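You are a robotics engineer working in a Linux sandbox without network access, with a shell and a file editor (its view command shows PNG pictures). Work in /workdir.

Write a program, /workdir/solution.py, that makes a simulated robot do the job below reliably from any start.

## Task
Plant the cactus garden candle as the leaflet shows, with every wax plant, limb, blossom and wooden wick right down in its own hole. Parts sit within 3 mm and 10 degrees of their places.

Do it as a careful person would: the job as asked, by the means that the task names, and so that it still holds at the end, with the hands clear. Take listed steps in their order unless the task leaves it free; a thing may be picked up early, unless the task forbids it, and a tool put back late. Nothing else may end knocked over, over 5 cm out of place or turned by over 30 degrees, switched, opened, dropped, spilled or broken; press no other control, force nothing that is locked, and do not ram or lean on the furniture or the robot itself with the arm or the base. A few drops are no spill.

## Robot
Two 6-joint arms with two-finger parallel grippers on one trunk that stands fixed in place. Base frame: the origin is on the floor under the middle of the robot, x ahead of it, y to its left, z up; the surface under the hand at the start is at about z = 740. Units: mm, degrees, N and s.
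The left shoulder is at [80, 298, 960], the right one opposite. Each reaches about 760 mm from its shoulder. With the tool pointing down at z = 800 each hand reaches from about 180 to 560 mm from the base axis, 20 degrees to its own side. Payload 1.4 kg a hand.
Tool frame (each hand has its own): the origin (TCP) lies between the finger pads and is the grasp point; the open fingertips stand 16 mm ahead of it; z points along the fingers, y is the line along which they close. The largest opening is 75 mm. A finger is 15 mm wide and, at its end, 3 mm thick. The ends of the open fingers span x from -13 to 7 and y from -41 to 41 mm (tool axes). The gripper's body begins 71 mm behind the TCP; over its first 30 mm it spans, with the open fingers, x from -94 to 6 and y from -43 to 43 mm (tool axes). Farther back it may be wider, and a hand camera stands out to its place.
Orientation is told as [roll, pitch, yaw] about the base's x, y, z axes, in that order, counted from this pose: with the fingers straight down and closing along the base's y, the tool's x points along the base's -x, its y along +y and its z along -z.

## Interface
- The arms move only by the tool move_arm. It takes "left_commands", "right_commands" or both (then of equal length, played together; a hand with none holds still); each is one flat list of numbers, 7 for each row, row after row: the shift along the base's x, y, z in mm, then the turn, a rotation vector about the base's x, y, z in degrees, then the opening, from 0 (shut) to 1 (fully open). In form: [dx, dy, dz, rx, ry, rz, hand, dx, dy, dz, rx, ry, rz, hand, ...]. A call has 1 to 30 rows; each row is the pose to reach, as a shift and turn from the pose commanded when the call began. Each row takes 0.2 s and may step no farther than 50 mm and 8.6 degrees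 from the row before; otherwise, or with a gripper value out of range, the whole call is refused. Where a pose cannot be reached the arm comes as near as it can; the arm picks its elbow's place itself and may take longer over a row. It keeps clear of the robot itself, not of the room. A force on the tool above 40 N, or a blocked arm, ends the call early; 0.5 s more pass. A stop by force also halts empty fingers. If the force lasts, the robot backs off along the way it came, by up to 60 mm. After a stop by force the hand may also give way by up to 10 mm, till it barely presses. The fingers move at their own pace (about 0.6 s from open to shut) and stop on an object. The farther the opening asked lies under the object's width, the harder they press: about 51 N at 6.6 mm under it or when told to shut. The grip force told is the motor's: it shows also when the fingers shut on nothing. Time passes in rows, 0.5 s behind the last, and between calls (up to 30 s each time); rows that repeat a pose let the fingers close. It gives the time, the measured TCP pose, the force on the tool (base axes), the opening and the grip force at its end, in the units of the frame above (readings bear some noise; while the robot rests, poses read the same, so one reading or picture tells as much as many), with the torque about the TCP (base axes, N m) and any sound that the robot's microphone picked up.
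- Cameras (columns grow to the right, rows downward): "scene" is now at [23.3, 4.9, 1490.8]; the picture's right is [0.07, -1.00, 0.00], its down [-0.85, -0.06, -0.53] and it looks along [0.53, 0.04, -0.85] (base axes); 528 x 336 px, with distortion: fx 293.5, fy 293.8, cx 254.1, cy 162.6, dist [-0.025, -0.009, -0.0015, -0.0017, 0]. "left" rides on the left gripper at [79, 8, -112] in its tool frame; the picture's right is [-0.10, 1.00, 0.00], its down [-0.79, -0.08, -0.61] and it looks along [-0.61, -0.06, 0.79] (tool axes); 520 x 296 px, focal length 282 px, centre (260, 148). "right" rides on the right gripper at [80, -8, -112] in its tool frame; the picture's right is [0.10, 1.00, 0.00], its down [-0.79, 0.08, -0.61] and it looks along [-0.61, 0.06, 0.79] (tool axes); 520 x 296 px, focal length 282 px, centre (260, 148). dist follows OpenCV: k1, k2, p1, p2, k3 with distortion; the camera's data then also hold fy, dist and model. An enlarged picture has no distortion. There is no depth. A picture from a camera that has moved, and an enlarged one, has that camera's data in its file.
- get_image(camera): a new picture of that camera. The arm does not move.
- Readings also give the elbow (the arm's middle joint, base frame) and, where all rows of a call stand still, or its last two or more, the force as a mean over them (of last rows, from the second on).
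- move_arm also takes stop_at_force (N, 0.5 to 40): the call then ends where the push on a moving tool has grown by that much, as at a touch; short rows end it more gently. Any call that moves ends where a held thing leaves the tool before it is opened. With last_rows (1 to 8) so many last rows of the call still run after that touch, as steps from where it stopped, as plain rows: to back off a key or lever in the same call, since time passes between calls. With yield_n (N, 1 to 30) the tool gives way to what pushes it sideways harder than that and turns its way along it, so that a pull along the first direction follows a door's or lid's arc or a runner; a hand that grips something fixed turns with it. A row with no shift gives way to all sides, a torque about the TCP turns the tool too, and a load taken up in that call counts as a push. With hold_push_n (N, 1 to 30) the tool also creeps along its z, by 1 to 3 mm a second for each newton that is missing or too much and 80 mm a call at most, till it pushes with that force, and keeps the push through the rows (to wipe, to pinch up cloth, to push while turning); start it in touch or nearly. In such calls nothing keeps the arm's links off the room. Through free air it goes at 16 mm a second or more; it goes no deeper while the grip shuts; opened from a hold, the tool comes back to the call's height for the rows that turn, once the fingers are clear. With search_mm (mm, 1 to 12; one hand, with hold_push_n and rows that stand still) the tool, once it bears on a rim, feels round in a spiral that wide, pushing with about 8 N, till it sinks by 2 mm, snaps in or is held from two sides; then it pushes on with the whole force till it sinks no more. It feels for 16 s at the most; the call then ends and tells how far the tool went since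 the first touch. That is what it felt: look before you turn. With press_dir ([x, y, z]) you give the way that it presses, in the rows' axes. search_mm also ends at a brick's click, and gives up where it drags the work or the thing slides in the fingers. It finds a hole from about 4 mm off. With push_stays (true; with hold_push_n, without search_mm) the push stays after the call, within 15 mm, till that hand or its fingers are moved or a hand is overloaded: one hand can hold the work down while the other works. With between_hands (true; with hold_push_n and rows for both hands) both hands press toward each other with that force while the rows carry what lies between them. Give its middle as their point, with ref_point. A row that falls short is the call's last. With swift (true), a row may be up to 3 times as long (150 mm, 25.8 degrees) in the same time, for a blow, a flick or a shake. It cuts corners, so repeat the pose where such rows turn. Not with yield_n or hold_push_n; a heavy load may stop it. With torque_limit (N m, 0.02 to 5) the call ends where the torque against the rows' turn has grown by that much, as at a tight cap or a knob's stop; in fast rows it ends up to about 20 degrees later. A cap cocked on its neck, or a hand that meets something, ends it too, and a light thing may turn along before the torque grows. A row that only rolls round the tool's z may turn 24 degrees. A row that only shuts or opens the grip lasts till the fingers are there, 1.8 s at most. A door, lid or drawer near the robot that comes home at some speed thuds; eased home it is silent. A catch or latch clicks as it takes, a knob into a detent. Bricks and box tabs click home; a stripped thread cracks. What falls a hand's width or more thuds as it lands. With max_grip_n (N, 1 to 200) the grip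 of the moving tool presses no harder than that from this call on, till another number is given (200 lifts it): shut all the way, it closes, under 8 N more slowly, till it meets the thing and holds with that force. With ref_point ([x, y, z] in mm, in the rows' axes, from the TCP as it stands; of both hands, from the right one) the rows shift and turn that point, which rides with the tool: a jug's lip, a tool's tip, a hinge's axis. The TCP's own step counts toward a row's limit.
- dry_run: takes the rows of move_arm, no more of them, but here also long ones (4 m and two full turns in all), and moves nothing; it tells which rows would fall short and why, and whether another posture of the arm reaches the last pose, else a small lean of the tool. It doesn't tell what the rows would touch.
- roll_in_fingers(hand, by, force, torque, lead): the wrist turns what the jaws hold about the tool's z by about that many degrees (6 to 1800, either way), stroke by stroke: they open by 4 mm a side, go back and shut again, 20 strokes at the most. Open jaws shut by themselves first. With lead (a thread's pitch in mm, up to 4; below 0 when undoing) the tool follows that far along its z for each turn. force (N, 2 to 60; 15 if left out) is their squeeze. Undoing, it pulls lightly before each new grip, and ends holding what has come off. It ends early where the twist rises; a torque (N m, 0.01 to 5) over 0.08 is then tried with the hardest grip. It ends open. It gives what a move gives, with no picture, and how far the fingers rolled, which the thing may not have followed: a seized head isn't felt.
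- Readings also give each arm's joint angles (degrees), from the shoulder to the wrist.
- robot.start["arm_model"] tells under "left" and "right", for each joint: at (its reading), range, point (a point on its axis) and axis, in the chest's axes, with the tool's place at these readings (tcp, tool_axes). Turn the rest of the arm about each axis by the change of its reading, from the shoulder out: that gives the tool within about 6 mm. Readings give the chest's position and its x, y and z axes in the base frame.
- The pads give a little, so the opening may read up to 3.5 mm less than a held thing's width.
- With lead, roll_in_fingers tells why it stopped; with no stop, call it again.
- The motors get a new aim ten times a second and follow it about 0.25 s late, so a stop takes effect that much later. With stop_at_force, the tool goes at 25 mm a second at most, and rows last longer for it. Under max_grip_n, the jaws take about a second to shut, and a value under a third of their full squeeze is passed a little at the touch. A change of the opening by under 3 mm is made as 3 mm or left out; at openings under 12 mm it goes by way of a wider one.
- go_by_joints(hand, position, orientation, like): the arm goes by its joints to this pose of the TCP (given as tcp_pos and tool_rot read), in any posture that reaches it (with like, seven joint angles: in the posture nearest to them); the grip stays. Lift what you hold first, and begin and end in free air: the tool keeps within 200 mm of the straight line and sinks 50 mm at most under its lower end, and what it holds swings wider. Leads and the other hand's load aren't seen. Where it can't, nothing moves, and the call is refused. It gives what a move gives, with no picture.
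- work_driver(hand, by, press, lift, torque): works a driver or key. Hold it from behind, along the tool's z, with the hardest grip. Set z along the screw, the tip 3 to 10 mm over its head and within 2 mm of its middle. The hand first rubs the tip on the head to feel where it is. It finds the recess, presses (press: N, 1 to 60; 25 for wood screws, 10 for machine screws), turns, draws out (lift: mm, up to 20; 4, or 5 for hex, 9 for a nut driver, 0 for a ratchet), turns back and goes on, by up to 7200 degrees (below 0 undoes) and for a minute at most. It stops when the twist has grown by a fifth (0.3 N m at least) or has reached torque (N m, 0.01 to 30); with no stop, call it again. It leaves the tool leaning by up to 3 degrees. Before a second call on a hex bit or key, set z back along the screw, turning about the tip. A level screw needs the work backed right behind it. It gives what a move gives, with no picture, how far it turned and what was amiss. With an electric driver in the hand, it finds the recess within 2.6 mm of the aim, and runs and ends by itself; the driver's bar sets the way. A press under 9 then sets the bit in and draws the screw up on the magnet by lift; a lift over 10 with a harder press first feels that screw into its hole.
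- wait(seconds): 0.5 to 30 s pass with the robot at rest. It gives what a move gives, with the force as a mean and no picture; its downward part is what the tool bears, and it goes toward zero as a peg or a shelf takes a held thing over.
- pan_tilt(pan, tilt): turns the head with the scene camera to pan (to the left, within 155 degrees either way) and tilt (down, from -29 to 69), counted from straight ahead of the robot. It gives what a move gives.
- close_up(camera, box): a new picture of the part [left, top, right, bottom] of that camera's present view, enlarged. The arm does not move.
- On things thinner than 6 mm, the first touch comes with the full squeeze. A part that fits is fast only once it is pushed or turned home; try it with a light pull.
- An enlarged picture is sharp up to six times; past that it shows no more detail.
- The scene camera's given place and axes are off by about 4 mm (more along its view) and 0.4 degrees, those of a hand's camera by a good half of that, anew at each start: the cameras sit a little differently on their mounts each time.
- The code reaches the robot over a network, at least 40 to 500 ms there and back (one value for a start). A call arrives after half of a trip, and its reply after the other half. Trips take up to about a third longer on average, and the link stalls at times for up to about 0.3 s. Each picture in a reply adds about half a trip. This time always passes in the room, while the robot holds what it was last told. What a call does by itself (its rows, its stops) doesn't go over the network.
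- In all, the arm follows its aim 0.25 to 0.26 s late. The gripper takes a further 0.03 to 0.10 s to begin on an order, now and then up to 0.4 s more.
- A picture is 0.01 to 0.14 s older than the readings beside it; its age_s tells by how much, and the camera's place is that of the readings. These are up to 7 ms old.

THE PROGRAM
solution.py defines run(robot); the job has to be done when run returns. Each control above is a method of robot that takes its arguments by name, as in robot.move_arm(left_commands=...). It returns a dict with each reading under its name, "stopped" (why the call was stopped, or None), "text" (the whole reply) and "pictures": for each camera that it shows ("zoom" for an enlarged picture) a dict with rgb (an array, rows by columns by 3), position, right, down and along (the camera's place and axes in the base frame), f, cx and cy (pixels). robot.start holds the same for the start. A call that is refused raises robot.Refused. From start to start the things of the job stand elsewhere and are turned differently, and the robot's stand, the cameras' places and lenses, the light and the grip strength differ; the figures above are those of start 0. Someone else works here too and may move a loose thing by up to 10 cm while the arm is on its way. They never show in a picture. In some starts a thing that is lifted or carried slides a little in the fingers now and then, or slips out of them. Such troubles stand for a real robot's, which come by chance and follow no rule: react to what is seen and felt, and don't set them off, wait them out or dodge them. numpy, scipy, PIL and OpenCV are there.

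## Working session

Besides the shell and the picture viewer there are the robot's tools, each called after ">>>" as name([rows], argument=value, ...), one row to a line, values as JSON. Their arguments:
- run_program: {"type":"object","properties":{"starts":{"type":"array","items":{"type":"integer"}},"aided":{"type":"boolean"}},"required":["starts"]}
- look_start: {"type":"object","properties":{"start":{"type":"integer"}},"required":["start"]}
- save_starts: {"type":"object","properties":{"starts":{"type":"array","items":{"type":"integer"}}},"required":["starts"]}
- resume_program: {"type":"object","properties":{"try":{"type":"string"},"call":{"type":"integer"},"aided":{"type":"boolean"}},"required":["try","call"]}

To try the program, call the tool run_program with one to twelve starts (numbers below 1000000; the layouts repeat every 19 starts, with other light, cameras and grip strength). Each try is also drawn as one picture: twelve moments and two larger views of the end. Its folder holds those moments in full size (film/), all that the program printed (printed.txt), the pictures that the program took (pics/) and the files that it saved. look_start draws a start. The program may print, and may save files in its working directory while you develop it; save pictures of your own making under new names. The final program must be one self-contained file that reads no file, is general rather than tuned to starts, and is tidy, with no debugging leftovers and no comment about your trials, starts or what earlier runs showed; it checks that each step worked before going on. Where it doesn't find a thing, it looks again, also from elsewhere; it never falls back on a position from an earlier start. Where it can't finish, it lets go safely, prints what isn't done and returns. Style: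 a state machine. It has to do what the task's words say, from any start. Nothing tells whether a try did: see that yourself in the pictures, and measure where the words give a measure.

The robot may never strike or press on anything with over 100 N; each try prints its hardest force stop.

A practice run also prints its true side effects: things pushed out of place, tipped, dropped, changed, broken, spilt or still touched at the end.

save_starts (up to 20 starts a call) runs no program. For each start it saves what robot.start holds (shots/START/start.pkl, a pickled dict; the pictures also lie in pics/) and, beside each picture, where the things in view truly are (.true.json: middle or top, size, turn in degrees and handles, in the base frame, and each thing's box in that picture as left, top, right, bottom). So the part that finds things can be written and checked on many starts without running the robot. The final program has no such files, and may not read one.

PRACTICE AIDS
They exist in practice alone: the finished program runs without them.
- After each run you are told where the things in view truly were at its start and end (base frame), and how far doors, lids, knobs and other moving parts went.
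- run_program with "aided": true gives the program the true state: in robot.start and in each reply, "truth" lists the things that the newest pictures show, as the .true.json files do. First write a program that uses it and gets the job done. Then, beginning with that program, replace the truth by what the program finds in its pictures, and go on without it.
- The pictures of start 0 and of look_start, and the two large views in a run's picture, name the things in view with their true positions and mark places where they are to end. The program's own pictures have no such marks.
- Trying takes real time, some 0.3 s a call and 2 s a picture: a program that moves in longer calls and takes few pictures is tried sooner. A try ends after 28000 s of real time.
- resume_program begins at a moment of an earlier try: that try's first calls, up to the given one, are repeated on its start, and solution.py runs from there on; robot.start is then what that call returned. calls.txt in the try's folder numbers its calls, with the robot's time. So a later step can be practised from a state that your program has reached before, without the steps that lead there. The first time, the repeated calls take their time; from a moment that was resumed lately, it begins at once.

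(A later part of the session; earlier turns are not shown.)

```bash
cd /workdir && cat src/50_robot.py
```

```text
# ---------------------------------------------------------------- the robot
FRICTION = np.array([0.15, 0.4, 0.3, 0.25, 0.25, 0.2])
# The joints' stiffness in N mm for each square degree.
STIFFNESS = np.array([80, 80, 80, 20, 10, 10]) * 1000 * np.radians(1) ** 2
FULL_OPENING, STANDOFF, LIFT = 75.0, 38.0, 32.0
LEVERS = np.array([11, 11, 8, 5, 3.5, 2.5])


class Trouble(Exception):
    """A step did not go as planned."""


class Link:
    """The line to the robot. It keeps the latest readings and the board's place."""

    def __init__(self, robot):
        self.robot, self.readings = robot, dict(robot.start)
        self.tools = {hand: read_pose(self.readings, hand) for hand in SIDE}
        self.base = np.eye(4)
        self.free = np.ones(len(MARKS), bool)

    def call(self, name, **arguments):
        reply = getattr(self.robot, name)(**arguments)
        self.readings.update(reply)
        self.tools.update({hand: read_pose(reply, hand) for hand in SIDE if hand + "_tcp_pos" in reply})
        return reply

    def enlarge(self, camera, wide, middle, zoom):
        half = wide.size / 2 / np.clip(zoom, 1, 6)
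        middle = np.clip(middle, half, wide.size - half)
        box = [float(v) for v in (*(middle - half), *(middle + half))]
        picture = self.call("close_up", camera=camera, box=box)["pictures"]["zoom"]
        return View(picture, wide.pose @ inverse(wide.given) @ given_pose(picture), wide.cast)


class Head:
    """The scene camera."""

    def __init__(self, link):
        self.link = link
        self.calibration = Calibration(self.cameras, [8, 8, 6, 0.8, 0.8, 0.8], [0.2, 0.2, 0.2, 0.01, 0.01, 0.01])
        self.wide = None

    def cameras(self, given, errors):
        T = self.link.base @ given
        return frame(twist(errors)[..., :3, :3] @ T[:3, :3], T[:3, 3] + errors[..., :3])

    def turn(self, pan, tilt):
        self.link.call("pan_tilt", pan=pan, tilt=tilt)
        picture = self.link.call("get_image", camera="scene")["pictures"]["scene"]
        self.wide = View(picture, given_pose(picture))

    def look(self, X, zoom, learn=False):
        self.wide.pose = self.cameras(self.wide.given, self.calibration.errors)
        view = self.link.enlarge("scene", self.wide, self.wide.project(X), zoom)
        if learn:
            self.calibration.learn(view.given, view, self.link.free)
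            view.pose = self.cameras(view.given, self.calibration.errors)
        return view


def tool_of_camera(R, mount, ray, X, distance):
    """Tool frames of the turns R whose camera has X on a ray of its own."""
    return frame(R, X - R @ (mount[:3, 3] + distance * mount[:3, :3] @ ray))


def fall_risk(X):
    """Grows with the height of places, and as they near the table's front edge."""
    return (-170 - X[..., 0]).clip(0) + 0.3 * (X[..., 2] - 880).clip(0)


def in_sight(camera, X, share):
    """Whether a place lies within a share of the field of a hand's camera."""
    Y = apply(inverse(camera), X)
    return (np.abs(Y[:2]) < share * Y[2] * np.array([0.92, 0.52])).all()


class Hand:
    """An arm with its gripper and camera. Frames are true ones, joints are as read."""

    def __init__(self, link, name):
        self.link, self.name, self.other = link, name, None
        self.aim, self.opening = self.joints(), FULL_OPENING
        self.part, self.hold, self.width = None, None, 0.0
        self.wide, self.cast, self.slack = None, 0j, 2.0
        self.lag, self.side, self.play = np.zeros(6), np.ones(6), np.zeros(18)
        self.mount = self.given_mount = inverse(link.tools[name]) @ given_pose(link.readings["pictures"][name])
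        self.root = frame(p=[60, 300 * SIDE[name], 960])
        self.calibration = Calibration(self.cameras,
                                       [2, 2, 2, 2.5, 2.5, 3, 8, 8, 4, 0.7, 1.2, 1] + [0.3] * 6,
                                       [0.12, 0.08, 0.1, 0.18, 0.18, 0.12] + [0] * 12)

    def read(self, what):
        return self.link.readings[f"{self.name}_{what}"]

    def joints(self):
        return backward(self.name, self.link.tools[self.name])[0]

    def trailing(self):
        """How far the tool lies from its aim."""
        return apart(forward(self.name, self.aim), self.link.tools[self.name])[0]

    def base(self, errors):
        return self.link.base @ self.root @ twist(errors[..., 6:12]) @ inverse(self.root)

    def errors(self):
        """The arm's lasting errors, and those that the last pictures showed in its present posture."""
        return self.calibration.errors + self.play

    def frames(self, q, errors=None):
        errors = self.errors() if errors is None else errors
        return self.base(errors) @ np.array(links(self.name, q + errors[..., :6]))

    def cameras(self, q, errors=None):
        errors = self.errors() if errors is None else errors
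        return self.frames(q, errors)[-1] @ twist(errors[..., 12:]) @ self.mount

    def tool(self):
        return self.frames(self.joints())[-1]

    def body(self):
        frames = self.frames(self.joints())
        return list(zip(LINKS, frames)) + gripper(self.name, frames[-1], self.read("finger_gap"))

    def carry(self):
        """Keeps the pose of a held part up with the tool."""
        if self.part:
            self.part.pose = self.tool() @ self.hold

    def lose(self):
        """Takes in that the fingers no longer hold their part."""
        if self.part and not self.other.part:
            self.part.pose = None
        self.part = None

    def mend(self, shift, slack):
        """Takes in that the tool truly lies by a shift from where it was thought to be, within a slack."""
        self.play[6:9] += shift @ self.link.base[:3, :3]
        self.slack = min(self.slack, slack)
        self.wide.pose = shifted(self.wide.pose, shift)
        self.carry()

    def in_view(self):
        """The solids of the gripper that its own camera can see."""
        return gripper(self.name, self.tool(), self.read("finger_gap"))[:7]

    def solve(self, T):
        """Joints for true tool frames, and the degrees that they keep from their ends."""
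        errors = self.errors()
        q, margin = backward(self.name, inverse(self.base(errors)) @ T)
        q = q - errors[:6]
        return q, np.minimum(margin, np.minimum(q - LOW, HIGH - q).min(-1))

    def room(self, q, terrain, least=0, opening=None, body=None):
        """The tiers of margin that rows of joints keep from the terrain, the arm itself, and a body.

        Left to itself, it takes the gripper as it is, with its load, and the other arm for the body.
        """
        frames, (points, needs) = self.frames(q), gripper_points(self.name, self.opening if opening is None else opening)
        if opening is None and self.part:
            cloud = PART_CLOUDS[self.part.kind]
            points, needs = np.vstack([points, apply(self.hold, cloud.points)]), np.r_[needs, cloud.needs]
        if body is None:
            body = self.other.body() + (self.other.part.body() if self.other.part not in (None, self.part) else [])
        X, needs = apply(frames[-1], points), np.maximum(needs, np.reshape(least, (-1, 1))) + np.zeros((len(q), 1), int)
        tiers = terrain.room(X, needs)
        clear = tiers > 0
        frames, X, needs = frames[:, clear], X[clear], needs[clear]
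        upper, *lower = [apply(T, cloud.points) for T, cloud in zip(frames, LINK_CLOUDS)]
        lower = np.concatenate(lower, axis=1)
        itself = np.minimum(room_from(apply(inverse(frames[0]), X), 5, [(LINKS[0], np.eye(4))]),
                            room_from(X, 5, [(SHOULDER, self.link.base @ self.root)]))
        itself[(np.abs(upper[..., 1]) > WALLS).any(1)] = 0
        tiers[clear] = np.min([tiers[clear], 2 * itself, terrain.room(lower, np.array(5)), room_from(X, needs, body),
                               room_from(np.concatenate([upper, lower], axis=1), 5, body)], axis=0)
        return tiers

    def aloof(self, q):
        """Whether rows of joints leave the other arm room to work."""
        *frames, tools = self.frames(q)
        X = [apply(T, cloud.points) for T, cloud in zip(frames, LINK_CLOUDS)]
        X.append(apply(tools, gripper_points(self.name, self.opening)[0]))
        return room_from(np.concatenate(X, axis=1), 9, self.other.body()) > 0

    def route(self, goal, terrain):
        """A short and clear path of joints to the goal that the robot accepts, or None.

        It leads through stations: first a few over and behind its ends, then ever more that are strewn about.
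        """
        def cost(a, b):
            length = np.linalg.norm((b - a) * LEVERS)
            q = np.linspace(a, b, int(length / 8) + 2)
            places = self.frames(q)[-1][:, :3, 3]
            from_ends = cdist(places, ends[:, :3, 3])
            tiers = self.room(q, terrain, (from_ends.min(1) / 7).astype(int).clip(0, 4))
            if (tiers[from_ends[:, 0] > 20] == 0).any():
                return np.inf
            risks = 0.3 * (835 - places[:, 2]).clip(0) + (0.3 * fall_risk(places) if self.part else 0)
            return 25 + length + (np.array([400, 80, 30, 6, 0])[tiers] + risks).sum()

        if self.room(goal[None], terrain)[0] == 0:
            return None
        ends, chance = self.frames(np.array([self.aim, goal]))[-1], np.random.default_rng(0)
        ways = (25 * UP, 55 * UP, 100 * UP, -40 * ends[:, :3, 2], 30 * UP - 80 * ends[:, :3, 2])
        q, margin = self.solve(np.concatenate([shifted(ends, way) for way in ways]))
        stations, known, refusals = np.vstack([self.aim, goal, q[margin > 2]]), {}, 0
        for count in (0, 150, 500):
            if count:
                spreads = chance.uniform(5, 50, (count, 1)) * [0.8, 0.6, 0.6, 1, 1, 1]
                q = np.clip(self.aim + chance.random((count, 1)).round(1) * (goal - self.aim)
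                            + spreads * chance.normal(size=(count, 6)), LOW + 8, HIGH - 8)
                stations = np.vstack([stations, q[self.room(q, terrain, 4) > 1]])
            costs = 25 + cdist(stations * LEVERS, stations * LEVERS)
            far = costs > np.sort(costs, axis=1)[:, :13][:, -1:]
            costs[far & far.T] = np.inf
            for (i, j), value in known.items():
                costs[i, j] = value
            while len(known) < 150 + count and refusals < 8:
                before, path = dijkstra(costs, indices=0, return_predecessors=True)[1], [1]
                while path[0] > 0:
                    path.insert(0, before[path[0]])
                if path[0] < 0:
                    break
                legs = list(zip(path, path[1:]))
                new = [leg for leg in legs if leg not in known]
                if not new and self.accepts(self.rows(stations[path[1:]])):
                    return list(stations[path[1:]])
                refusals += not new
                leg = (new or [max(legs, key=known.get)])[-1]
                costs[leg] = known[leg] = cost(*stations[list(leg)]) if new else np.inf
        return None

    def commands(self, rows):
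        origin, numbers, turn = forward(self.name, self.aim), [], np.zeros(3)
        for T in forward(self.name, np.array(rows)):
            short = np.degrees(rotvec(T[:3, :3] @ origin[:3, :3].T))
            turn = min(short, short - 360 * unit(short + 1e-9), key=lambda v: np.linalg.norm(v - turn))
            numbers += [*(T[:3, 3] - origin[:3, 3]), *turn, self.opening / FULL_OPENING]
        return {self.name + "_commands": [float(v) for v in numbers]}

    def accepts(self, rows):
        try:
            reply = self.link.call("dry_run", **self.commands(rows[::-(len(rows) // 30 + 1)][:30][::-1]))
        except self.link.robot.Refused:
            return False
        return "fall short" not in reply["text"]

    def send(self, rows, **options):
        """Plays rows of joints; raises Trouble if the arm does not get through them."""
        self.wide, self.slack = None, max(self.slack, 1.0)
        for batch in np.split(np.array(rows), range(30, len(rows), 30)):
            reply = self.link.call("move_arm", **self.commands(batch), **options)
            short = re.search(r"out of reach.*?row (\d+)", reply["text"])
            self.aim = self.joints() if reply["stopped"] else batch[int(short[1]) - 1 if short else -1]
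            self.carry()
            if reply["stopped"] or short:
                self.anchor()
                raise Trouble(f"the {self.name} arm did not get through: {reply['stopped'] or 'out of reach'}")

    def anchor(self):
        """Has the robot aim at the pose that it measures, with the elbow bent the usual way."""
        q, like = self.joints(), list(self.read("joint angles"))
        like[3] = max(like[3], float(LOW[2]))
        with suppress(self.link.robot.Refused):
            self.link.call("go_by_joints", hand=self.name, position=self.read("tcp_pos"),
                           orientation=self.read("tool_rot"), like=like)
            self.aim = q

    def rows(self, path, step=44.0):
        """Divides a path of joints into rows that the robot accepts."""
        rows = [self.aim]
        for goal in np.clip(path, LOW, HIGH):
            count = 1
            while True:
                piece = np.linspace(rows[-1], goal, count + 1)
                frames = forward(self.name, piece)
                if all(d < step and a < 8 for d, a in map(apart, frames, frames[1:])):
                    break
                count += 1 + count // 6
            rows += list(piece[1:])
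        return rows[1:]

    def travel(self, path):
        """Follows a path at speed, and eases into its corners and its end."""
        eased = []
        for start, goal in zip([self.aim] + path, path):
            length = max(np.linalg.norm((goal - start) * LEVERS), 1)
            eased += [goal + (start - goal) * rest / length for rest in (24, 7, 0) if rest < length]
        self.lag, self.play, self.slack = np.zeros(6), np.zeros(18), 2.0
        self.send(self.rows(eased))
        if self.trailing() > 6.5:
            self.anchor()
            self.send(self.rows(path[-1:]))

    def reach(self, goal, terrain):
        """Goes to some joints if there is a clear way."""
        path = self.route(goal, terrain) if np.abs(goal - self.aim).max() > 0.5 else []
        if path:
            self.travel(path)
        return path is not None

    def glide(self, shift, step=4.0):
        """Shifts the tool along a straight line, each joint led by as much as its friction holds it back."""
        start, count = self.joints(), int(np.linalg.norm(shift) / step) + 1
        line, margins = self.solve(shifted(np.array([self.tool()] * (count + 1)), np.linspace(0, shift, count + 1)))
        line = line[np.minimum.accumulate(margins) > 0]
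        if len(line) > 1:
            lag = np.where(np.abs(line[-1] - start) > 0.15, np.sign(line[-1] - start) * FRICTION, self.aim - start)
            self.send(self.rows([(self.aim + start + lag) / 2, *(line + lag)]))

    def withdraw(self, terrain):
        """Takes a load out of a cramped place: up, or if that way is not clear, back along the fingers.

        A peg that sticks in its hole is worked loose, since a hard pull would drag the board. It tells whether the load came.
        """
        start, at = self.tool(), self.part.pose[:3, 3]
        self.glide(12 * UP)
        for force in (1, 2, 3, 0):
            if self.tool()[2, 3] > start[2, 3] + 6.5 or self.trailing() < 7:
                break
            self.press(shifted(start, 10 * bool(force) * UP), at, -force, force)
        else:
            return False
        tool = self.tool()
        ways = np.array([(LIFT - 12) * UP, -STANDOFF * tool[:3, 2]])
        self.glide(ways[(self.room(self.solve(shifted(np.array([tool] * 2), ways))[0], terrain) > 0).argmax()])
        return True

    def creep(self, T, start, fresh=False):
        """Comes to T slowly from the shift `start`, each joint turning one known way, so that its friction repeats.

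        It learns from each try, and gives the shift that is left.
        """
        goal, margin = self.solve(T)
        if margin < 0:
            raise Trouble(f"the {self.name} arm does not reach there")
        back = self.solve(shifted(T, start))[0] - goal
        if fresh:
            self.side = np.sign(np.where(np.abs(back) > 0.12, back, self.joints() - goal + 1e-9))
            self.lag = -self.side * FRICTION
        shares = (1, 1, 0.7, 0.5, 0.35, 0.25, 0.17, 0.1, 0.05, 0)
        self.send(self.rows([goal + self.lag + share * (back + 3 * self.side * FRICTION) for share in shares]))
        self.lag += 0.85 * np.clip(goal - self.joints(), -0.5, 0.5)
        return T[:3, 3] - self.tool()[:3, 3]

    def creep_on(self, T):
        """Goes on from a creep to T, as slowly and with the same lead."""
        count = int(apart(T, self.tool())[0] / 1.2) + 2
        self.send(self.rows(np.linspace(self.aim, self.solve(T)[0] + self.lag, count + 1)[1:]))

    def press(self, T, at, force, sway=0.0):
        """Aims at T and presses down through the place `at`, which circles and turns to and fro by `sway` mm and degrees."""
        share = np.linspace(0, 1, 30 if sway else 5)
        swell, angle = sway * np.sqrt(np.sin(np.pi * share).clip(0)), 2 * np.pi * share
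        turns = axis_turn(2, swell * np.sin(2 * angle))
        circle = swell[:, None] * np.c_[np.cos(3 * angle), np.sin(3 * angle), 0 * angle]
        q = self.solve(T)[0]
        levers = (apply(self.frames(q + np.eye(6))[-1] @ inverse(T), at)[:, 2] - at[2])
        rows = self.solve(frame(turns, at + circle - turns @ at) @ T)[0] - force * levers / STIFFNESS
        self.send(self.rows(rows + np.outer((1 - 5 * share).clip(0, 0.75), self.aim - rows[0])))

    def grip(self, opening, **options):
        if opening != self.opening:
            self.opening = float(opening)
            self.send([self.aim], **options)

    def look(self):
        """A wide picture. The holes that it shows correct the places of the camera and the tool."""
        for _ in range(4):
            picture, before = self.link.call("get_image", camera=self.name)["pictures"][self.name], self.link.tools[self.name]
            self.link.tools[self.name] = given_pose(picture) @ inverse(self.given_mount)
            if apart(before, self.link.tools[self.name])[0] < 1:
                break
        q = self.joints()
        self.wide = View(picture, self.cameras(q), self.cast)
        errors, marks = self.calibration.learn(q, self.wide, self.link.free)
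        if marks:
            self.play, self.slack = errors - self.calibration.errors, 0.4
        self.wide.pose = self.cameras(q)
        self.carry()

    def zoom(self, X, radius):
        zoom = self.wide.size[1] / 2 / (radius * self.wide.scale(X))
        view = self.link.enlarge(self.name, self.wide, self.wide.project(X), zoom)
        view.hand, view.slack = self, self.slack * max(np.linalg.norm(X - view.eye) / 300, 1)
        return view

    def find_fingers(self, views):
        """Learns where the camera truly sits, from what stays dark in like views before several grounds."""
        tool, gap = self.tool(), self.read("finger_gap")
        view, body = views[-1], gripper(self.name, np.eye(4), gap)
        tips = [Solid(apply(pose, solid.corners)) for solid, pose in (body[0], body[3])]
        near = silhouette(view, [(solid, tool) for solid in tips], 5)
        rest = silhouette(view, [(solid, tool @ pose) for solid, pose in body[1:3] + body[4:]], 2)
        grey = cv2.GaussianBlur(np.max([view.rgb.max(2) for view in views], axis=0), (0, 0), 0.6)
        dark = grey < cv2.threshold(grey[near], 0, 1, cv2.THRESH_OTSU)[0]
        view.slack = 0.01
        fit = Fit(tips, [Sight(view, dark & near, ~dark, rest)], tool, tool, [3, 3, 3, 0.05, 0.05, 0.05], 4)
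        if fit.clash < 0.03:
            self.mount = inverse(fit.pose) @ tool @ self.mount

    def lookouts(self, X, distances):
        """Joints from which the camera faces X, with the camera's frames."""
        heading, lean, roll = np.meshgrid(np.arange(-135, 136, 15), np.arange(-12, 100, 11), (-80, -40, 0, 40, 80))
        R = tool_turn(heading.ravel(), lean.ravel(), roll.ravel())
        tools = np.concatenate([tool_of_camera(R, self.mount, unit(np.array([0, down, 1])), X, distance)
                                for down in (0, -0.3) for distance in distances])
        q, margin = self.solve(tools)
        good = (margin > 10) & (np.abs(q[:, 4]) < 70) & (tools[:, 2, 3] > TABLE + 50)
        return q[good], tools[good] @ self.mount

    def marks_in_view(self, cameras):
        Y = apply(inverse(cameras), MARKS[self.link.free])
        steep = (cameras[:, None, 2, 3] - MARKS[self.link.free, 2]) > 0.28 * np.linalg.norm(Y, axis=-1)
        return (steep & (np.abs(Y[..., :2]) < Y[..., 2:] * [0.88, 0.5]).all(-1) & (Y[..., 2] < 520)
                & ((Y[..., 1] < -0.1 * Y[..., 2]) | (np.abs(Y[..., 0]) < 0.2 * Y[..., 2]))).sum(1)
```

```bash
cd /workdir && cat src/80_job.py src/75_goals.py src/70_plan.py
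```

```text
GRIP_FORCE = 20.0
ATTEMPTS, PATIENCE = 12, 80
# Pushes in newtons and sways in millimetres with which a peg finds its hole, and then goes down in it.
SEEKING = (1.5, 0), (0.8, 2.5), (0.8, 4), (1.0, 5.5)
SINKING = (1.5, 0), (1.5, 0), (1.5, 2), (2.5, 3)


def peg_length(part):
    return -SOLIDS[part.kind][0].corners[:, 2].min()


class Job:
    """The state machine. Each state is a method that gives the next one.

    A part goes pick, check_hold, plan_on, (hand_over,) line_up, insert, release; set_down ends a hold that
    leads nowhere. take_stock and choose come between the parts, and recover follows on every Trouble.
    """

    def __init__(self, robot):
        self.room, self.goals = Room(robot), leaflet_goals()
        self.goal, self.part, self.way, self.grasp = None, None, None, None
        self.ready, self.inspected = False, False
        self.plans, self.misses, self.troubles = 0, 0, 0

    def run(self):
        state = self.get_ready
        while state and self.troubles < PATIENCE + 4:
            try:
                state = state()
            except (Trouble, self.room.link.robot.Refused, ValueError, cv2.error) as trouble:
                print(f"{self.part or 'Getting ready'}: {trouble}")
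                self.troubles += 1 if self.ready else PATIENCE // 4
                state = self.recover
        for goal in self.goals:
            if not goal.part:
                print(f"Not done: the {goal.name} is not planted.")

    # -- states
    def get_ready(self):
        for hand in self.room.hands:
            hand.grip(FULL_OPENING)
            hand.travel([PARKING[hand.name]])
        self.room.find_board()
        for hand in self.room.hands:
            self.room.calibrate(hand)
            self.room.go(hand, PARKING[hand.name])
        self.ready = True
        return self.take_stock

    def take_stock(self):
        self.room.park()
        self.room.audit()
        self.room.sockets = [(goal.name, goal.poses()[0][0]) for goal in self.goals if goal.carrier and goal.ready()]
        self.room.survey()
        for goal in self.goals:
            if goal.part and not goal.holds(goal.part.pose, 6, 20):
                goal.part = None
            if not goal.part:
                goal.part = next((part for part in self.candidates(goal) if goal.holds(part.pose, 2, 7)), None)
        return self.choose

    def choose(self):
        waiting = [goal for goal in self.goals if not goal.part and goal.ready() and goal.failures < ATTEMPTS]
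        if self.troubles >= PATIENCE or self.inspected and not waiting:
            return self.finish
        if not waiting:
            return self.inspect
        self.goal = min(waiting, key=lambda goal: (goal.step, goal.failures // 3))
        for plan in (Planner.from_rest, Planner.rescue):
            ways = [(plan(self.planner(part)), part) for part in self.candidates(self.goal)]
            self.way, self.part = min(ways, key=lambda entry: entry[0].cost, default=(Way(), None))
            if self.way.hand:
                return self.pick
        self.goal.failures += 3
        for part in self.candidates(self.goal):
            part.doubtful = True
        return self.take_stock

    def pick(self):
        self.plans, self.misses, self.inspected = 0, 0, False
        self.seize(self.way.hand, self.way.grasp, self.way.width)
        self.withdraw()
        return self.check_hold

    def check_hold(self):
        hand = self.holder()
        if not any(self.refit_held(self.room.observe(self.part.points(), self.part, movers), shift, turn)
                   for movers, shift, turn in (([], 1.2, 3), ([hand.other], 2, 7))):
            raise Trouble("it is not seen in the fingers")
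        return self.plan_on

    def plan_on(self):
        hand, planner, self.way = self.holder(), self.planner(self.part), Way()
        self.plans += 1
        if self.plans < 8 and self.misses < 4:
            self.way = planner.from_hand(hand, self.grasp)
        if not self.way.hand:
            self.goal.failures += 1
            self.way = planner.to_stand(hand) if self.plans < 12 else Way()
        if not self.way.hand:
            return self.set_down
        return self.hand_over if self.way.target is None else self.line_up

    def hand_over(self):
        giver = self.holder()
        self.room.go(giver, self.way.meeting)
        self.seize(giver.other, self.way.next_grasp, self.way.next_width)
        self.let_go(giver)
        return self.check_hold

    def line_up(self):
        hand, planned = self.holder(), self.holder().hold
        self.room.go(hand, hand.solve(self.tool_over(LIFT))[0])
        hand.creep(self.tool_over(peg_length(self.part) + 9), 6 * UP, fresh=True)
        views = []
        for _ in range(4):
            views += self.look_at_seat([hand.other], views)
            self.find_seat(views)
            if sum(view.hand is hand.other and view.slack < 1 for view in views) > 1:
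                break
        if not self.refit_held(views, 1.8, 3, pegs=True):
            raise Trouble("it is not seen over its hole")
        if same_place(self.part.kind, hand.hold, planned, 6, 8):
            return self.insert
        self.withdraw()
        return self.plan_on

    def insert(self):
        hand, seat, peg = self.holder(), self.way.target, peg_length(self.part)
        for _ in range(3):
            if np.linalg.norm(hand.creep(self.tool_over(peg + 3), 6 * UP)[:2]) < 0.9:
                break
        hand.creep_on(self.tool_over(peg - 2))
        for force, sway in SEEKING[self.part.kind == "wick":]:
            hand.press(self.tool_over(np.clip(self.height(), peg - 2, peg)), seat[:3, 3], force, sway)
            if self.height() < peg - 3:
                break
        for force, sway in SINKING if self.height() < peg - 1.5 else ():
            hand.press(self.tool_over(max(self.height() - 4, 0)), seat[:3, 3], force, sway)
            if self.height() < 1.6 or np.linalg.norm(self.part.pose[:2, 3] - seat[:2, 3]) > 3.5:
                break
        hand.press(self.tool_over(max(self.height(), 0)), seat[:3, 3], 0.5)
        seen = abs(self.height()) < 5.5 and any(self.refit_held(self.look_at_seat(movers), 1.2, 3) for movers in ([], [hand.other]))
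        if not same_place(self.part.kind, self.part.pose, seat, 5.5 if seen else 2.8, 15):
            self.withdraw()
            raise Trouble("it has not gone into its hole")
        return self.release

    def release(self):
        self.let_go(self.holder())
        if not self.room.sits(self.part, self.way.target):
            raise Trouble("it is not seen to sit in its hole")
        if self.goal.holds(self.part.pose, 3, 10):
            self.goal.part = self.part
            print(f"{self.part}: planted")
        else:
            self.goal.failures += 0.5
        return self.take_stock

    def set_down(self):
        hand = self.holder()
        self.way = self.planner(self.part).laying(hand)
        self.room.go(hand, hand.solve(self.tool_over(LIFT))[0])
        hand.creep(self.tool_over(6), 6 * UP, fresh=True)
        hand.creep_on(self.tool_over(-1))
        self.let_go(hand)
        self.part.doubtful = True
        return self.take_stock

    def inspect(self):
        self.inspected = True
        self.room.observe(np.array([0, 0, WAX + 20]) + CROSS * [50, 110, 20], None, self.room.hands, 30)
        for goal in self.goals:
            if goal.part and not self.room.sits(goal.part, goal.part.pose):
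                goal.part, goal.failures = None, goal.failures + 1
        return self.take_stock

    def finish(self):
        self.room.park()

    def recover(self):
        if not self.ready:
            return self.get_ready if self.troubles < PATIENCE else None
        if self.goal:
            self.goal.failures += 1
        self.misses += 1
        self.room.link.call("wait", seconds=1.0)
        for hand in self.room.hands:
            if hand.part and (hand.other.part or hand.read("finger_gap") < hand.width / 2 - 1.5):
                hand.lose()
        for hand in sorted(self.room.hands, key=lambda hand: hand.part is not None):
            if hand.room(hand.joints()[None], self.room.terrain())[0] < 2:
                self.withdraw() if hand.part else self.let_go(hand)
        if not self.holder():
            return self.take_stock
        return self.check_hold if self.misses < 7 and self.troubles < PATIENCE else self.set_down

    # -- what the states share
    def holder(self):
        return next((hand for hand in self.room.hands if hand.part), None)

    def candidates(self, goal):
        return [part for part in self.room.lying() if str(part) == goal.name and all(other.part is not part for other in self.goals)]

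    def planner(self, part):
        return Planner(self.room, part, self.goal.poses(), int(self.goal.failures))

    def tool_over(self, height):
        return shifted(self.way.target, height * UP) @ inverse(self.holder().hold)

    def height(self):
        return self.part.pose[2, 3] - self.way.target[2, 3]

    def look_at_seat(self, movers, before=()):
        points = np.vstack([self.part.points(), apply(self.way.target, np.repeat(CROSS * [25, 25, 0], 4, axis=0))])
        peg = apply(self.part.pose, [(0, 0, -depth) for depth in (3, 5, 7, 9)])
        mouth = apply(self.way.target, 4 * CROSS[[0, 1, 3, 4]] + UP)
        return self.room.observe(points, self.part, movers, 18, np.vstack([peg, mouth]), before)

    def find_seat(self, views):
        """Mends the views by the hole, or the views and the seat by the part that it is on."""
        X = self.way.target[:3, 3]
        if not self.goal.carrier or not self.goal.holds(self.way.target, 3, 10):
            for view in views:
                if view.slack > 0.7:
                    miss = find_hole(view, PEGS[self.part.kind], self.way.target, self.part.body())
                    if miss is not None:
                        view.mend(miss, 0.4)
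        else:
            carrier = self.goal.carrier.part
            before = carrier.pose
            carrier.doubtful = not self.room.refit(carrier, views, 0.3, np.array([1, 1, 2]), about=frame(p=before[:3, 3]))
            if carrier.doubtful:
                self.misses += 1
                raise Trouble(f"the {carrier} is not seen")
            self.way.target = shifted(self.way.target, apply(carrier.pose @ inverse(before), X) - X)

    def refit_held(self, views, shift, turn, pegs=False):
        hand = self.holder()
        about = frame(hand.tool()[:3, :3], apply(hand.tool(), [0, 0, 8]))
        slack = min([view.slack for view in views if view.hand is hand], default=2.0)
        return self.room.refit(self.part, views, np.array([shift, slack + 0.5, shift]), np.array([0.4, 1, 0.4]) * turn,
                               4 + 0.8 * turn, about, pegs)

    def seize(self, hand, grasp, width):
        """Closes a hand on the part, unless that is not seen where it was thought to be."""
        room, part, before = self.room, self.part, self.part.pose
        hand.grip(opened(width, TAKING))
        room.go(hand, hand.solve(backed(part.pose @ grasp, STANDOFF))[0])
        tool = part.pose @ grasp
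        start = -10 * tool[:3, 2]
        hand.creep(backed(tool, STANDOFF - 10), start, fresh=True)
        views = room.observe(part.points(), part)
        found = self.refit_held(views, 1.2, 2.5) if hand.other.part else room.refit(part, views, np.array([1, 1, 0.5]), 1.5)
        if not found or not same_place(part.kind, part.pose, before, 7, 12):
            hand.glide(start)
            part.doubtful = not hand.other.part
            raise Trouble("it is not seen before the fingers")
        tool = frame(tool[:3, :3], (part.pose @ grasp)[:3, 3])
        for _ in range(3):
            if np.linalg.norm(hand.creep(tool, start)) < 1.5:
                break
        hand.grip(0, max_grip_n=GRIP_FORCE)
        hand.width = width
        if not 0.6 * width - 2 < hand.read("finger_gap") < width + 2.5:
            self.let_go(hand)
            part.doubtful = not hand.other.part
            raise Trouble("the fingers have not closed on it")
        self.grasp = inverse(part.pose) @ tool
        hand.part, hand.hold = part, inverse(self.grasp)
        hand.carry()

    def withdraw(self):
        if not self.holder().withdraw(self.room.terrain()):
            self.let_go(self.holder())
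            self.part.doubtful = True
            raise Trouble("it sticks")

    def let_go(self, hand):
        """Opens a hand as far as there is room, and draws it back along its fingers."""
        openings = np.maximum(opened(hand.width, np.array([LEAVING, 5.5, 8, 11, 15])), hand.opening)
        clear = hand.room(np.array([hand.joints()] * len(openings)), self.room.terrain(), 0, openings) > 0
        hand.part = None
        hand.grip(openings[max(np.argmin(np.append(clear, False)) - 1, 0)])
        hand.glide(-STANDOFF * hand.tool()[:3, 2])


def run(robot):
    Job(robot).run()


# ------------------------------------------------------------------ the job
@dataclass(eq=False)
class Goal:
    """A hole that the leaflet shows a part in: in the trough, or on the part of another goal."""
    step: int
    name: str
    place: np.ndarray
    carrier: object = None
    part: Part = None
    failures: float = 0

    def ready(self):
        return not self.carrier or self.carrier.part is not None and self.carrier.part.pose is not None

    @property
    def kind(self):
        return self.name.split(" ", 1)[1]

    def poses(self):
        """The pose that the leaflet shows and, at a cost, one that looks the same."""
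        pose = self.carrier.part.pose @ self.place if self.carrier else self.place
        return [(pose, 0.0)] + [(pose @ SPINS[2][1], 25.0)] * (SYMMETRY[self.kind] == 2)

    def holds(self, pose, distance, degrees):
        return pose is not None and self.ready() and same_place(self.kind, pose, self.poses()[0][0], distance, degrees)


def leaflet_goals():
    def in_trough(step, name, hole):
        return Goal(step, name, frame(axis_turn(2, -90), (*TROUGH_HOLES[hole][:2], WAX)))

    def on(carrier, name, x, z, yaw=0):
        return Goal(4, name, frame(axis_turn(2, yaw), (x, 0, z)), carrier)

    barrel, trunk, pad, left_wick, right_wick, small = first = [in_trough(2, name, hole) for name, hole in (
        ("green large barrel", "large barrel"), ("green trunk", "trunk"), ("lime large pad", "large pad"),
        ("brown wick", "left wick"), ("brown wick", "right wick"), ("teal small barrel", "small barrel"))]
    rosettes = [in_trough(3, f"{colour} {kind}", colour + " rosette") for kind, colour in KIT if "rose" in kind]
    return first + rosettes + [on(trunk, "green arm", -32, 41), on(trunk, "green arm", 32, 53),
                               on(pad, "lime small pad", -12.5, 53, 180), on(pad, "lime small pad", 12.5, 53),
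                               on(trunk, "yellow blossom", 0, 87), on(barrel, "pink blossom", 0, 38),
                               on(small, "orange blossom", 0, 28)]


# ----------------------------------------------------------------- planning
BY_SEAT, BY_HANDOVER, DEAD_END = 3.5, 4.5, 30.0


def strain(q, margin):
    """The cost of postures that come near the ends of the joints."""
    bend = np.abs(q[..., 4])
    costs = (14 - margin).clip(0) / 5 + (8 - margin).clip(0) + (bend - 55).clip(0) / 15
    return np.where((margin > 3) & (bend < 78), costs, np.inf)


@dataclass(eq=False)
class Way:
    """How a part gets on from a grasp: into a hole, or at the joints `meeting` into a grasp of the other hand."""
    cost: float = np.inf
    hand: Hand = None
    grasp: np.ndarray = None
    width: float = 0.0
    target: np.ndarray = None
    meeting: np.ndarray = None
    next_grasp: np.ndarray = None
    next_width: float = 0.0


def cheapest(ways):
    return min(ways, key=lambda way: way.cost, default=Way())


class Planner:
    """Finds the cheapest way of one part to one of some poses, each of which has a cost of its own.

    After failures the costs of the grasps are shuffled, so that other ones get their turn.
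    """

    def __init__(self, room, part, goals, failures):
        self.room, self.part, self.goals = room, part, goals
        self.terrain, self.spins, grasps = room.terrain(part), spins_of(part.kind), grasps_of(part.kind)
        self.chance = np.random.default_rng(failures)
        self.grasps = grasps.dearer(min(1.5 * failures, 6) * self.chance.random(len(grasps)) ** 0.5)

    def access(self, hand, pose, grasps, more):
        """The cost of each grasp on the part at a pose, with the way in and out, and the part's best spin for it."""
        poses = pose @ self.spins
        tools, openings = poses @ grasps.tools[:, None], opened(grasps.widths, more)
        costs = strain(*hand.solve(tools))
        g, s = np.nonzero(np.isfinite(costs))
        for rows in np.array_split(np.arange(len(g)), len(g) // 1500 + 1):
            points, needs = gripper_points(hand.name, openings[g[rows]])
            costs[g[rows], s[rows]] += CRAMP[self.terrain.room(apply(tools[g[rows], s[rows]], points), needs)]
        costs += 0.004 * np.abs(hand.solve(tools)[0][..., 4:]).sum(-1)
        costs[np.argsort(np.argsort(costs, axis=1), axis=1) > 2] = np.inf
        for distance, rise in ((STANDOFF, 0), (0, LIFT), (0, 0), (14, 0), (0, 12)):
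            g, s = np.nonzero(np.isfinite(costs))
            q, margin = hand.solve(shifted(backed(tools[g, s], distance), rise * UP))
            tiers = hand.room(q, self.terrain, 0, (openings if distance else (grasps.widths - 2).clip(0))[g], [])
            costs[g, s] += 0.15 * (strain(q, margin) + CRAMP[tiers])
        return costs.min(1), poses[costs.argmin(1)]

    def placing(self, hand, grasps, targets):
        """The cost of putting the part down from each grasp, and the pose to put it in."""
        best, poses = np.full(len(grasps), np.inf), np.zeros((len(grasps), 4, 4))
        for target, extra in targets:
            costs, spun = self.access(hand, shifted(target, 1.5 * UP), grasps, LEAVING)
            better = costs + extra < best
            best[better], poses[better] = costs[better] + extra, shifted(spun[better], -1.5 * UP)
        return best, poses

    def picking(self, hand, pose, grasps):
        """The grasps that can take the part from a pose, turned as they have to be."""
        costs, spun = self.access(hand, pose, grasps, TAKING)
        return Grasps(inverse(pose) @ spun @ grasps.tools, grasps.widths, grasps.costs).dearer(costs)

    def finishing(self, hand, targets):
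        return self.grasps.dearer(self.placing(hand, self.grasps, targets)[0])

    def free_stands(self):
        return [seat for seat in SEATS[self.part.kind] if seat[2, 3] < WAX and self.room.fits(self.part, seat)]

    def stopovers(self):
        """Seats from which the part can be taken to its goal, with the cost of that."""
        last = {hand: self.finishing(hand, self.goals) for hand in self.room.hands}
        seats = [seat for seat in self.free_stands()
                 if self.part not in self.room.lying() or not same_place(self.part.kind, seat, self.part.pose, 6, 30)]
        seats.sort(key=lambda seat: max(apart(seat, self.room.link.base @ hand.root)[0] for hand in last))
        costs = [min(self.picking(hand, seat, grasps).costs.min(initial=np.inf) for hand, grasps in last.items())
                 for seat in seats[:6]]
        return [(seat, cost + BY_SEAT) for seat, cost in zip(seats, costs) if cost < np.inf]

    def direct(self, hand, held, targets):
        costs, poses = self.placing(hand, held, targets)
        if not np.isfinite(costs).any():
            return Way()
        k = (costs + held.costs).argmin()
        return Way(costs[k] + held.costs[k], hand, held.tools[k], held.widths[k], poses[k])

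    def pairs(self, giver, held, taken):
        """Pairs of grasps that leave each other room, cheapest first: their cost, their numbers, and the second one as spun."""
        chance = np.random.default_rng(0)
        i, j = (np.argsort(grasps.costs + chance.random(len(grasps)))[:600] for grasps in (held, taken))
        axes = self.spins[:, :3, :3] @ taken.tools[j, None, :3, 2:3]
        cos = np.einsum("ia,jsa->ijs", held.tools[i, :3, 2], axes[..., 0])
        rank = (held.costs[i, None, None] + taken.costs[j, None] + 3 * chance.random(cos.shape, np.float32)
                + np.where(cos < 0.55, 2 * cos.clip(0), np.inf))
        a, b, s = np.unravel_index(np.argsort(rank, axis=None)[:min(6000, np.isfinite(rank).sum())], rank.shape)
        i, j, spun = i[a], j[b], self.spins[s] @ taken.tools[j[b]]
        tiers = np.full(len(i), TIERS)
        for one, two in ((0, TAKING), (TAKING, 0)):
            sides = [(giver.name, held.tools[i], held.widths[i] + one), (giver.other.name, spun, taken.widths[j] + two)]
            for (name, tools, openings), (other, frames, gap) in (sides, sides[::-1]):
                for rows in np.array_split(np.flatnonzero(tiers), 6):
                    points, needs = gripper_points(name, openings[rows])
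                    X = apply(inverse(frames[rows]) @ tools[rows], points)
                    tiers[rows] = np.minimum(tiers[rows], room_from_gripper(X, np.maximum(needs, 2), other, gap[rows]))
        costs = held.costs[i] + taken.costs[j] + 1.3 * CRAMP[tiers]
        return [(costs[k], i[k], j[k], spun[k]) for k in np.argsort(costs) if tiers[k]]

    def postures(self, hand):
        """Joints and tool frames with which a hand can offer a part in front of the trough."""
        turns = tool_turn(*(grid.ravel() for grid in np.meshgrid(
            np.arange(-150, 151, 15), np.arange(5, 111, 13), np.arange(-180, 180, 20))))
        places = apply(self.room.link.base, [(x, y, z) for x, z in ((370, 910), (430, 850), (470, 900)) for y in (-70, 0, 70)])
        tools = frame(turns[:, None], places).reshape(-1, 4, 4)
        q, margin = hand.solve(tools)
        costs = np.where(margin > 8, strain(q, margin) + fall_risk(tools[:, :3, 3]) / 25, np.inf)
        good = np.isfinite(costs)
        costs = costs[good] - 0.2 * np.minimum(hand.marks_in_view(tools[good] @ hand.mount), 3)
        return q[good], tools[good], costs

    def meeting(self, giver, postures, grasp, width, next_grasp, next_width):
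        """The cost and the giver's joints of the best posture for a handover."""
        q, tools, costs = postures
        taker, poses = giver.other, tools @ inverse(grasp)
        (at, margin), (before, spare) = (taker.solve(backed(poses @ next_grasp, distance)) for distance in (0, STANDOFF))
        away, rest = giver.solve(backed(tools, STANDOFF))
        costs = costs + strain(at, margin - 4) + 0.3 * strain(before, spare - 2) + 0.3 * strain(away, rest)
        best = np.argsort(costs)[:min(120, np.isfinite(costs).sum())]
        for hand, joints, gap in ((giver, q, width), (taker, at, next_width), (taker, before, next_width), (giver, away, width)):
            best = best[hand.room(joints[best], self.terrain, 5, opened(gap, TAKING), []) > 1]
        best = best[self.terrain.room(apply(poses[best], PART_CLOUDS[self.part.kind].points), 5) > 2]
        costs[best] -= 0.3 * np.minimum(taker.marks_in_view(taker.cameras(before[best])), 3)
        for k in best[np.argsort(costs[best])][:8]:
            if all(hand.room(joints[k:k + 1], self.terrain, 5, gap, list(zip(LINKS, hand.other.frames(others[k]))))[0] > 1
                   for hand, joints, others, gap in ((taker, at, q, next_width), (giver, q, at, width))):
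                return costs[k] + 1.5, q[k]
        return np.inf, None

    def handovers(self, giver, held, taken, count):
        """The cheapest ways to pass the part from some grasps of a hand to some of the other one."""
        if not len(held) or not len(taken):
            return []
        ways, postures, tried = [], self.postures(giver), []
        for cost, i, j, spun in self.pairs(giver, held, taken):
            offset = inverse(held.tools[i]) @ spun
            key = np.r_[offset[:3, :3].ravel(), held.tools[i, 2, :3] * (count > 10)]
            if tried and np.linalg.norm(tried - key, axis=1).min() < 0.25:
                continue
            tried.append(key)
            more, q = self.meeting(giver, postures, held.tools[i], held.widths[i], spun, taken.widths[j])
            if q is not None:
                ways.append(Way(cost + more + BY_HANDOVER, giver, held.tools[i], held.widths[i], None, q, spun, taken.widths[j]))
            if len(ways) == count or len(tried) == 150:
                break
        return ways

    def best(self, sources):
        """The cheapest way from some grasps of each hand, trying the roundabout ones only if they can pay."""
        sources = {hand: held for hand, held in sources.items() if len(held)}
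        least = min((held.costs.min() for held in sources.values()), default=np.inf)
        way, targets = cheapest(self.direct(hand, held, self.goals) for hand, held in sources.items()), self.goals
        if way.cost > least + BY_SEAT + 2:
            targets = self.goals + self.stopovers()
            way = cheapest([way] + [self.direct(hand, held, targets[len(self.goals):]) for hand, held in sources.items()])
        if way.cost > least + BY_HANDOVER + 4:
            way = cheapest([way] + [found for hand, held in sources.items()
                                    for found in self.handovers(hand, held, self.finishing(hand.other, targets), 6)])
        if way.cost > least + 2 * BY_HANDOVER + 6:
            for hand, held in sources.items():
                back = self.handovers(hand.other, self.grasps, self.finishing(hand, targets), 40)
                between = Grasps([w.grasp for w in back], [w.width for w in back], [w.cost for w in back])
                way = cheapest([way] + self.handovers(hand, held, between, 6))
        return way

    def from_rest(self):
        return self.best({hand: self.picking(hand, self.part.pose, self.grasps) for hand in self.room.hands})

    def from_hand(self, hand, planned):
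        """The way on from the grasp as it is seen, or else as it was planned, if that is much the same."""
        near = same_place(self.part.kind, hand.hold, inverse(planned), 4, 8)
        grasps = Grasps([inverse(hand.hold), planned], [hand.width] * 2, [0, 3 if near else np.inf])
        return self.best({hand: grasps.dearer(0)})

    def to_stand(self, hand):
        """The way to put a held part back into a free stand."""
        return self.direct(hand, Grasps([inverse(hand.hold)], [hand.width], [0]), [(seat, 0) for seat in self.free_stands()])

    def rescue(self):
        """A way to take a part that has no usual way, if need be with the fingers brushing the ground."""
        pose, sources = self.part.pose, {}
        for hand in self.room.hands:
            found = []
            for _ in range(8):
                grasps = odd_grasps(self.part.kind, pose, self.chance)
                grasps = grasps.dearer(strain(*hand.solve(pose @ grasps.tools)))
                for distance, give in ((0, 4), (0, 2), (0, 0), (14, 2), (STANDOFF, 0)):
                    q, margin = hand.solve(shifted(backed(pose @ grasps.tools, distance), give * UP))
                    tiers = np.concatenate([hand.room(q[rows], self.terrain, 0, opened(grasps.widths[rows], TAKING), [])
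                                            for rows in np.array_split(np.arange(len(q)), len(q) // 1000 + 1)])
                    cramp = CRAMP[tiers].clip(0, np.inf if distance or give == 4 else 4)
                    grasps = grasps.dearer(np.where(margin > 0, cramp * (0.3 if distance else 1), np.inf))
                grasps = fitting(self.part.kind, grasps)
                found += zip(grasps.tools, grasps.widths, grasps.costs)
            if found:
                sources[hand] = Grasps(*zip(*sorted(found, key=lambda entry: entry[2])[:300]))
        takings = [Way(held.costs[0] + DEAD_END, hand, held.tools[0], held.widths[0]) for hand, held in sources.items()]
        return cheapest(takings + [self.best(sources)])

    def laying(self, hand):
        """The way to lay a held part down on a free spot in front of the trough, as low as it will lie."""
        R = tool_turn(*(grid.ravel() for grid in np.meshgrid(np.arange(-60, 61, 15), np.arange(0, 81, 10), np.arange(-110, 111, 20))))
        load = apply(hand.hold, PART_CLOUDS[self.part.kind].points) @ R.transpose(0, 2, 1)
        middles, gap = R @ apply(hand.hold, MIDDLES[self.part.kind]), opened(hand.width, LEAVING)
        lowest = np.minimum(load[..., 2].min(1), (R[:, 2] @ gripper_points(hand.name, gap)[0].T).min(1) - 4)
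        heights = middles[:, 2] - lowest
        ways = []
        for spot in [(x, y, BOARD) for x in (-150, -115) for y in range(-150, 151, 50)]:
            tools = frame(R, spot - np.c_[middles[:, :2], lowest])
            crowded = ground_at(spot + 15 * np.mgrid[-3:4, -3:4, :1].reshape(3, -1).T, self.terrain.heights) > BOARD
            costs = strain(*hand.solve(tools)) + heights / 3 + crowded.sum() + (lowest < load[..., 2].min(1) - 3) * 3
            best = np.argsort(costs)[:60]
            for way in (6 * UP, LIFT * UP, -STANDOFF * R[best, :, 2]):
                q, margin = hand.solve(shifted(tools[best], way))
                costs[best] += 0.3 * strain(q, margin) + CRAMP[hand.room(q, self.terrain, 0, gap, [])]
            k = best[costs[best].argmin()]
            ways.append(Way(costs[k], hand, target=tools[k] @ hand.hold))
        return cheapest(ways)
```

```bash
cd /workdir && sed -n 1,400p runs/037_start10/calls.txt | sed -n 280,325p | cut -c1-200; grep -n -A30 "insert" runs/037_start10/trace.txt | sed -n 1,80p | cut -c1-260
```

```text
280 437.7 s dry_run
281 442.7 s move_arm
282 443.2 s get_image
283 444.1 s close_up
284 448.0 s move_arm
285 451.0 s move_arm
286 454.2 s move_arm
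287 456.2 s move_arm
288 458.4 s move_arm
289 465.4 s move_arm
290 472.5 s move_arm
291 474.5 s move_arm
292 475.7 s go_by_joints
293 477.7 s wait
294 479.9 s move_arm
295 481.0 s move_arm
296 482.2 s go_by_joints
297 484.1 s wait
298 486.3 s move_arm
299 487.4 s move_arm
300 488.7 s go_by_joints
301 490.7 s wait
302 492.8 s move_arm
303 495.0 s move_arm
304 496.3 s go_by_joints
305 498.3 s wait
306 500.7 s move_arm
307 502.1 s move_arm
308 503.3 s go_by_joints
309 505.3 s wait
310 507.6 s move_arm
311 509.8 s move_arm
312 511.0 s go_by_joints
313 512.9 s wait
314 515.2 s move_arm
315 516.9 s move_arm
316 518.1 s go_by_joints
317 520.0 s wait
318 522.2 s move_arm
319 524.7 s move_arm
320 526.0 s go_by_joints
321 528.0 s wait
322 528.8 s dry_run
323 534.9 s move_arm
324 537.9 s move_arm
325 540.2 s move_arm
46:insert @283 t443 cpu76 
47-    r creep [1.5 1.  1. ] gap  F [-6.4, -2.5, 0.0]
48-    r creep [ 1.1 -0.1  1.7] gap  F [5.8, 1.9, 2.8]
49-    r creep [2.  3.1 7.4] gap  F [6.7, 2.7, 0.2]
50-    press 1.5 0 part at [ 0.1 -0.9  8.2] F [1.1, 0.6, 2.3]
51-    press 0.8 2.5 part at [ 3.1 -0.  12.4] F [-6.6, -2.1, -0.3]
52-    press 0.8 4 part at [-0.1 -1.7  7.7] F [-8.8, -2.5, -0.1]
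53-   !! stopped in row 6 (right hand): the force on the tool passed its limit at 40 N (the readings are from after the stop); the commanded pose is now the measured one []
54-    anchor right 0.0
55-   TROUBLE the right arm did not get through: stopped in row 6 (right hand): the force on the tool passed its limit at 40 N (the readings are from after the stop); the commanded pose is now the measured one
56-recover @292 t476 cpu76 
57-   !! stopped in row 1 (right hand): the force on the tool passed its limit at 40 N (the readings are from after the stop); the commanded pose is now the measured one []
58-    anchor right 0.0
59-   TROUBLE the right arm did not get through: stopped in row 1 (right hand): the force on the tool passed its limit at 40 N (the readings are from after the stop); the commanded pose is now the measured one
60-recover @296 t482 cpu76 
61-   !! stopped in row 1 (right hand): the force on the tool passed its limit at 40 N (the readings are from after the stop); the commanded pose is now the measured one []
62-    anchor right 0.0
63-   TROUBLE the right arm did not get through: stopped in row 1 (right hand): the force on the tool passed its limit at 40 N (the readings are from after the stop); the commanded pose is now the measured one
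64-recover @300 t489 cpu76 
65-   !! stopped in row 6 (right hand): the force on the tool passed its limit at 40 N (the readings are from after the stop); the commanded pose is now the measured one []
66-    anchor right 0.0
67-   TROUBLE the right arm did not get through: stopped in row 6 (right hand): the force on the tool passed its limit at 40 N (the readings are from after the stop); the commanded pose is now the measured one
68-recover @304 t496 cpu76 
69-   !! stopped in row 2 (right hand): the force on the tool passed its limit at 40 N (the readings are from after the stop); the commanded pose is now the measured one []
70-    anchor right 0.0
71-   TROUBLE the right arm did not get through: stopped in row 2 (right hand): the force on the tool passed its limit at 40 N (the readings are from after the stop); the commanded pose is now the measured one
72-recover @308 t503 cpu76 
73-   !! stopped in row 6 (right hand): the force on the tool passed its limit at 40 N (the readings are from after the stop); the commanded pose is now the measured one []
74-    anchor right 0.0
75-   TROUBLE the right arm did not get through: stopped in row 6 (right hand): the force on the tool passed its limit at 40 N (the readings are from after the stop); the commanded pose is now the measured one
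76-recover @312 t511 cpu76 
--
124:insert @424 t713 cpu88 
125-    r creep [ 0.2 -0.5 -0.3] gap  F [5.4, 2.0, -0.4]
126-    press 1.5 0 part at [-1.4  0.9  2.3] F [-1.5, 0.5, 0.5]
127-    press 1.5 0 part at [-1.2  1.2 -0.8] F [0.9, 0.4, 1.1]
128-    press 0.5 0 part at [-0.4  0.2 -0.6] F [-2.6, 0.0, 0.2]
129-   refit#12 lime large pad True agree 0.43 clash 0.00 spill 0.00 moved [ 0.8 -0.2 -0.3] [ 0.3 -3.7 -0.3] l(0.3)[-0.2  0.3] r(0.4)[-0.1  0.1] s(1.0)[ 0.6 -0.8]
130-release @433 t727 cpu89 
131-   refit#13 lime large pad True agree 0.64 clash 0.00 spill 0.00 moved [-0.2  0.1  0.1] [-0.4 -0.4  0.6] l(0.3)[-0.1  0.1] r(0.4)[0.  0.1] s(1.0)[ 0.1 -0.1]
132-take_stock @439 t734 cpu89 
133-   holes 10.0 shift 0.1
134-choose @448 t752 cpu90 
135-pick @448 t752 cpu92 green trunk left cost 11.1 lean 38 w 25 at [-121.   81.  761.] tilt 90
136-    l creep [-0.9 -1.1  2.2] gap  F [-1.0, 0.2, 0.8]
137-   refit#14 green trunk True agree 0.66 clash 0.00 spill 0.00 moved [-0.  -0.1  0.4] [ 0.5 -0.1  0.2] l(0.4)[0.  0.1] s(1.0)[-0.7  0. ]
138-    l creep [-0.4  0.4  1. ] gap  F [-3.7, 2.1, 0.3]
139-    closed left 24.5 17.2
140-    withdraw True 24
141-check_hold @459 t781 cpu92 
142-   refit#15 green trunk True agree 0.50 clash 0.00 spill 0.00 moved [-0.2 -1.2  1.9] [ 0.1  0.3 -1.2] l(0.4)[-0.   0.3] s(1.0)[-0.3 -0.1]
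143-plan_on @463 t781 cpu93 
144-hand_over @463 t781 cpu93 cost 7.0 w 25
145-    anchor left 9.3
146-    r creep [ 0.  -0.2  0. ] gap  F [-2.4, -1.0, 1.5]
147-   refit#16 green trunk True agree 0.48 clash 0.00 spill 0.00 moved [-0.3  0.1  0.3] [0.8 1.2 0.4] l(0.4)[-0.1  0.2] r(0.4)[-0.1 -0.1] s(1.0)[-0.6 -0.3]
148-    r creep [-0.7 -0.7 -0.2] gap  F [-1.7, -0.6, 0.9]
149-    closed right 24.8 16.9
150-check_hold @482 t817 cpu94 
151-   refit#17 green trunk True agree 0.43 clash 0.00 spill 0.00 moved [-0.5 -0.4 -0.1] [ 0.4 -0.5 -0.2] l(0.4)[-0.3  0.1] r(1.0)[0.3 0.3] s(1.0)[-1.  -0.2]
152-plan_on @487 t817 cpu95 
153-line_up @487 t817 cpu95 cost 0.2 lean 53 to [ 30.   5. 783.]
154-    r creep [3.  1.7 6. ] gap  F [2.3, 0.0, 0.4]
--
156:insert @503 t842 cpu96 
157-    r creep [ 0.7 -0.7  1.8] gap  F [0.3, -0.9, -0.1]
158-    r creep [ 0.9 -1.6 -0.1] gap  F [0.0, -0.3, 1.2]
159-    r creep [-1.   0.3 -2. ] gap  F [0.5, -0.3, 0.2]
160-    press 1.5 0 part at [-0.1 -1.   1.4] F [2.2, 0.7, 0.5]
161-    press 1.5 0 part at [ 0.4 -0.8  0.1] F [0.6, 0.8, 2.2]
162-    press 0.5 0 part at [ 0.3 -0.8  0.6] F [-1.4, 1.1, 0.2]
163-   refit#19 green trunk True agree 0.46 clash 0.00 spill 0.01 moved [ 1.1  0.9 -0.1] [ 0.5 -0.6  0.1] l(0.3)[0.1 0. ] r(0.4)[ 0.1 -0.1] s(1.0)[0.6 0.2]
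164-release @514 t862 cpu96 
165-   refit#20 green trunk True agree 0.73 clash 0.00 spill 0.00 moved [0.1 0.1 0.6] [ 0.  -0.   0.1] l(0.3)[0. 0.] r(0.4)[ 0. -0.] s(1.0)[ 0.  -0.1]
166-take_stock @521 t870 cpu96 
167-   holes 10.0 shift 0.1
168-choose @530 t888 cpu97 
169-pick @530 t888 cpu99 lime small pad left cost 10.5 lean 0 w 10 at [-55. 275. 763.] tilt 0
170-    l creep [ 2.2 -0.1  3.9] gap  F [-6.3, 2.0, -0.4]
171-     TRUE pre belief [-55.  269.5 774.7] yaw -90 tilt 0 true [-55. 270. 774.] yaw -90.0 tilt 0
```

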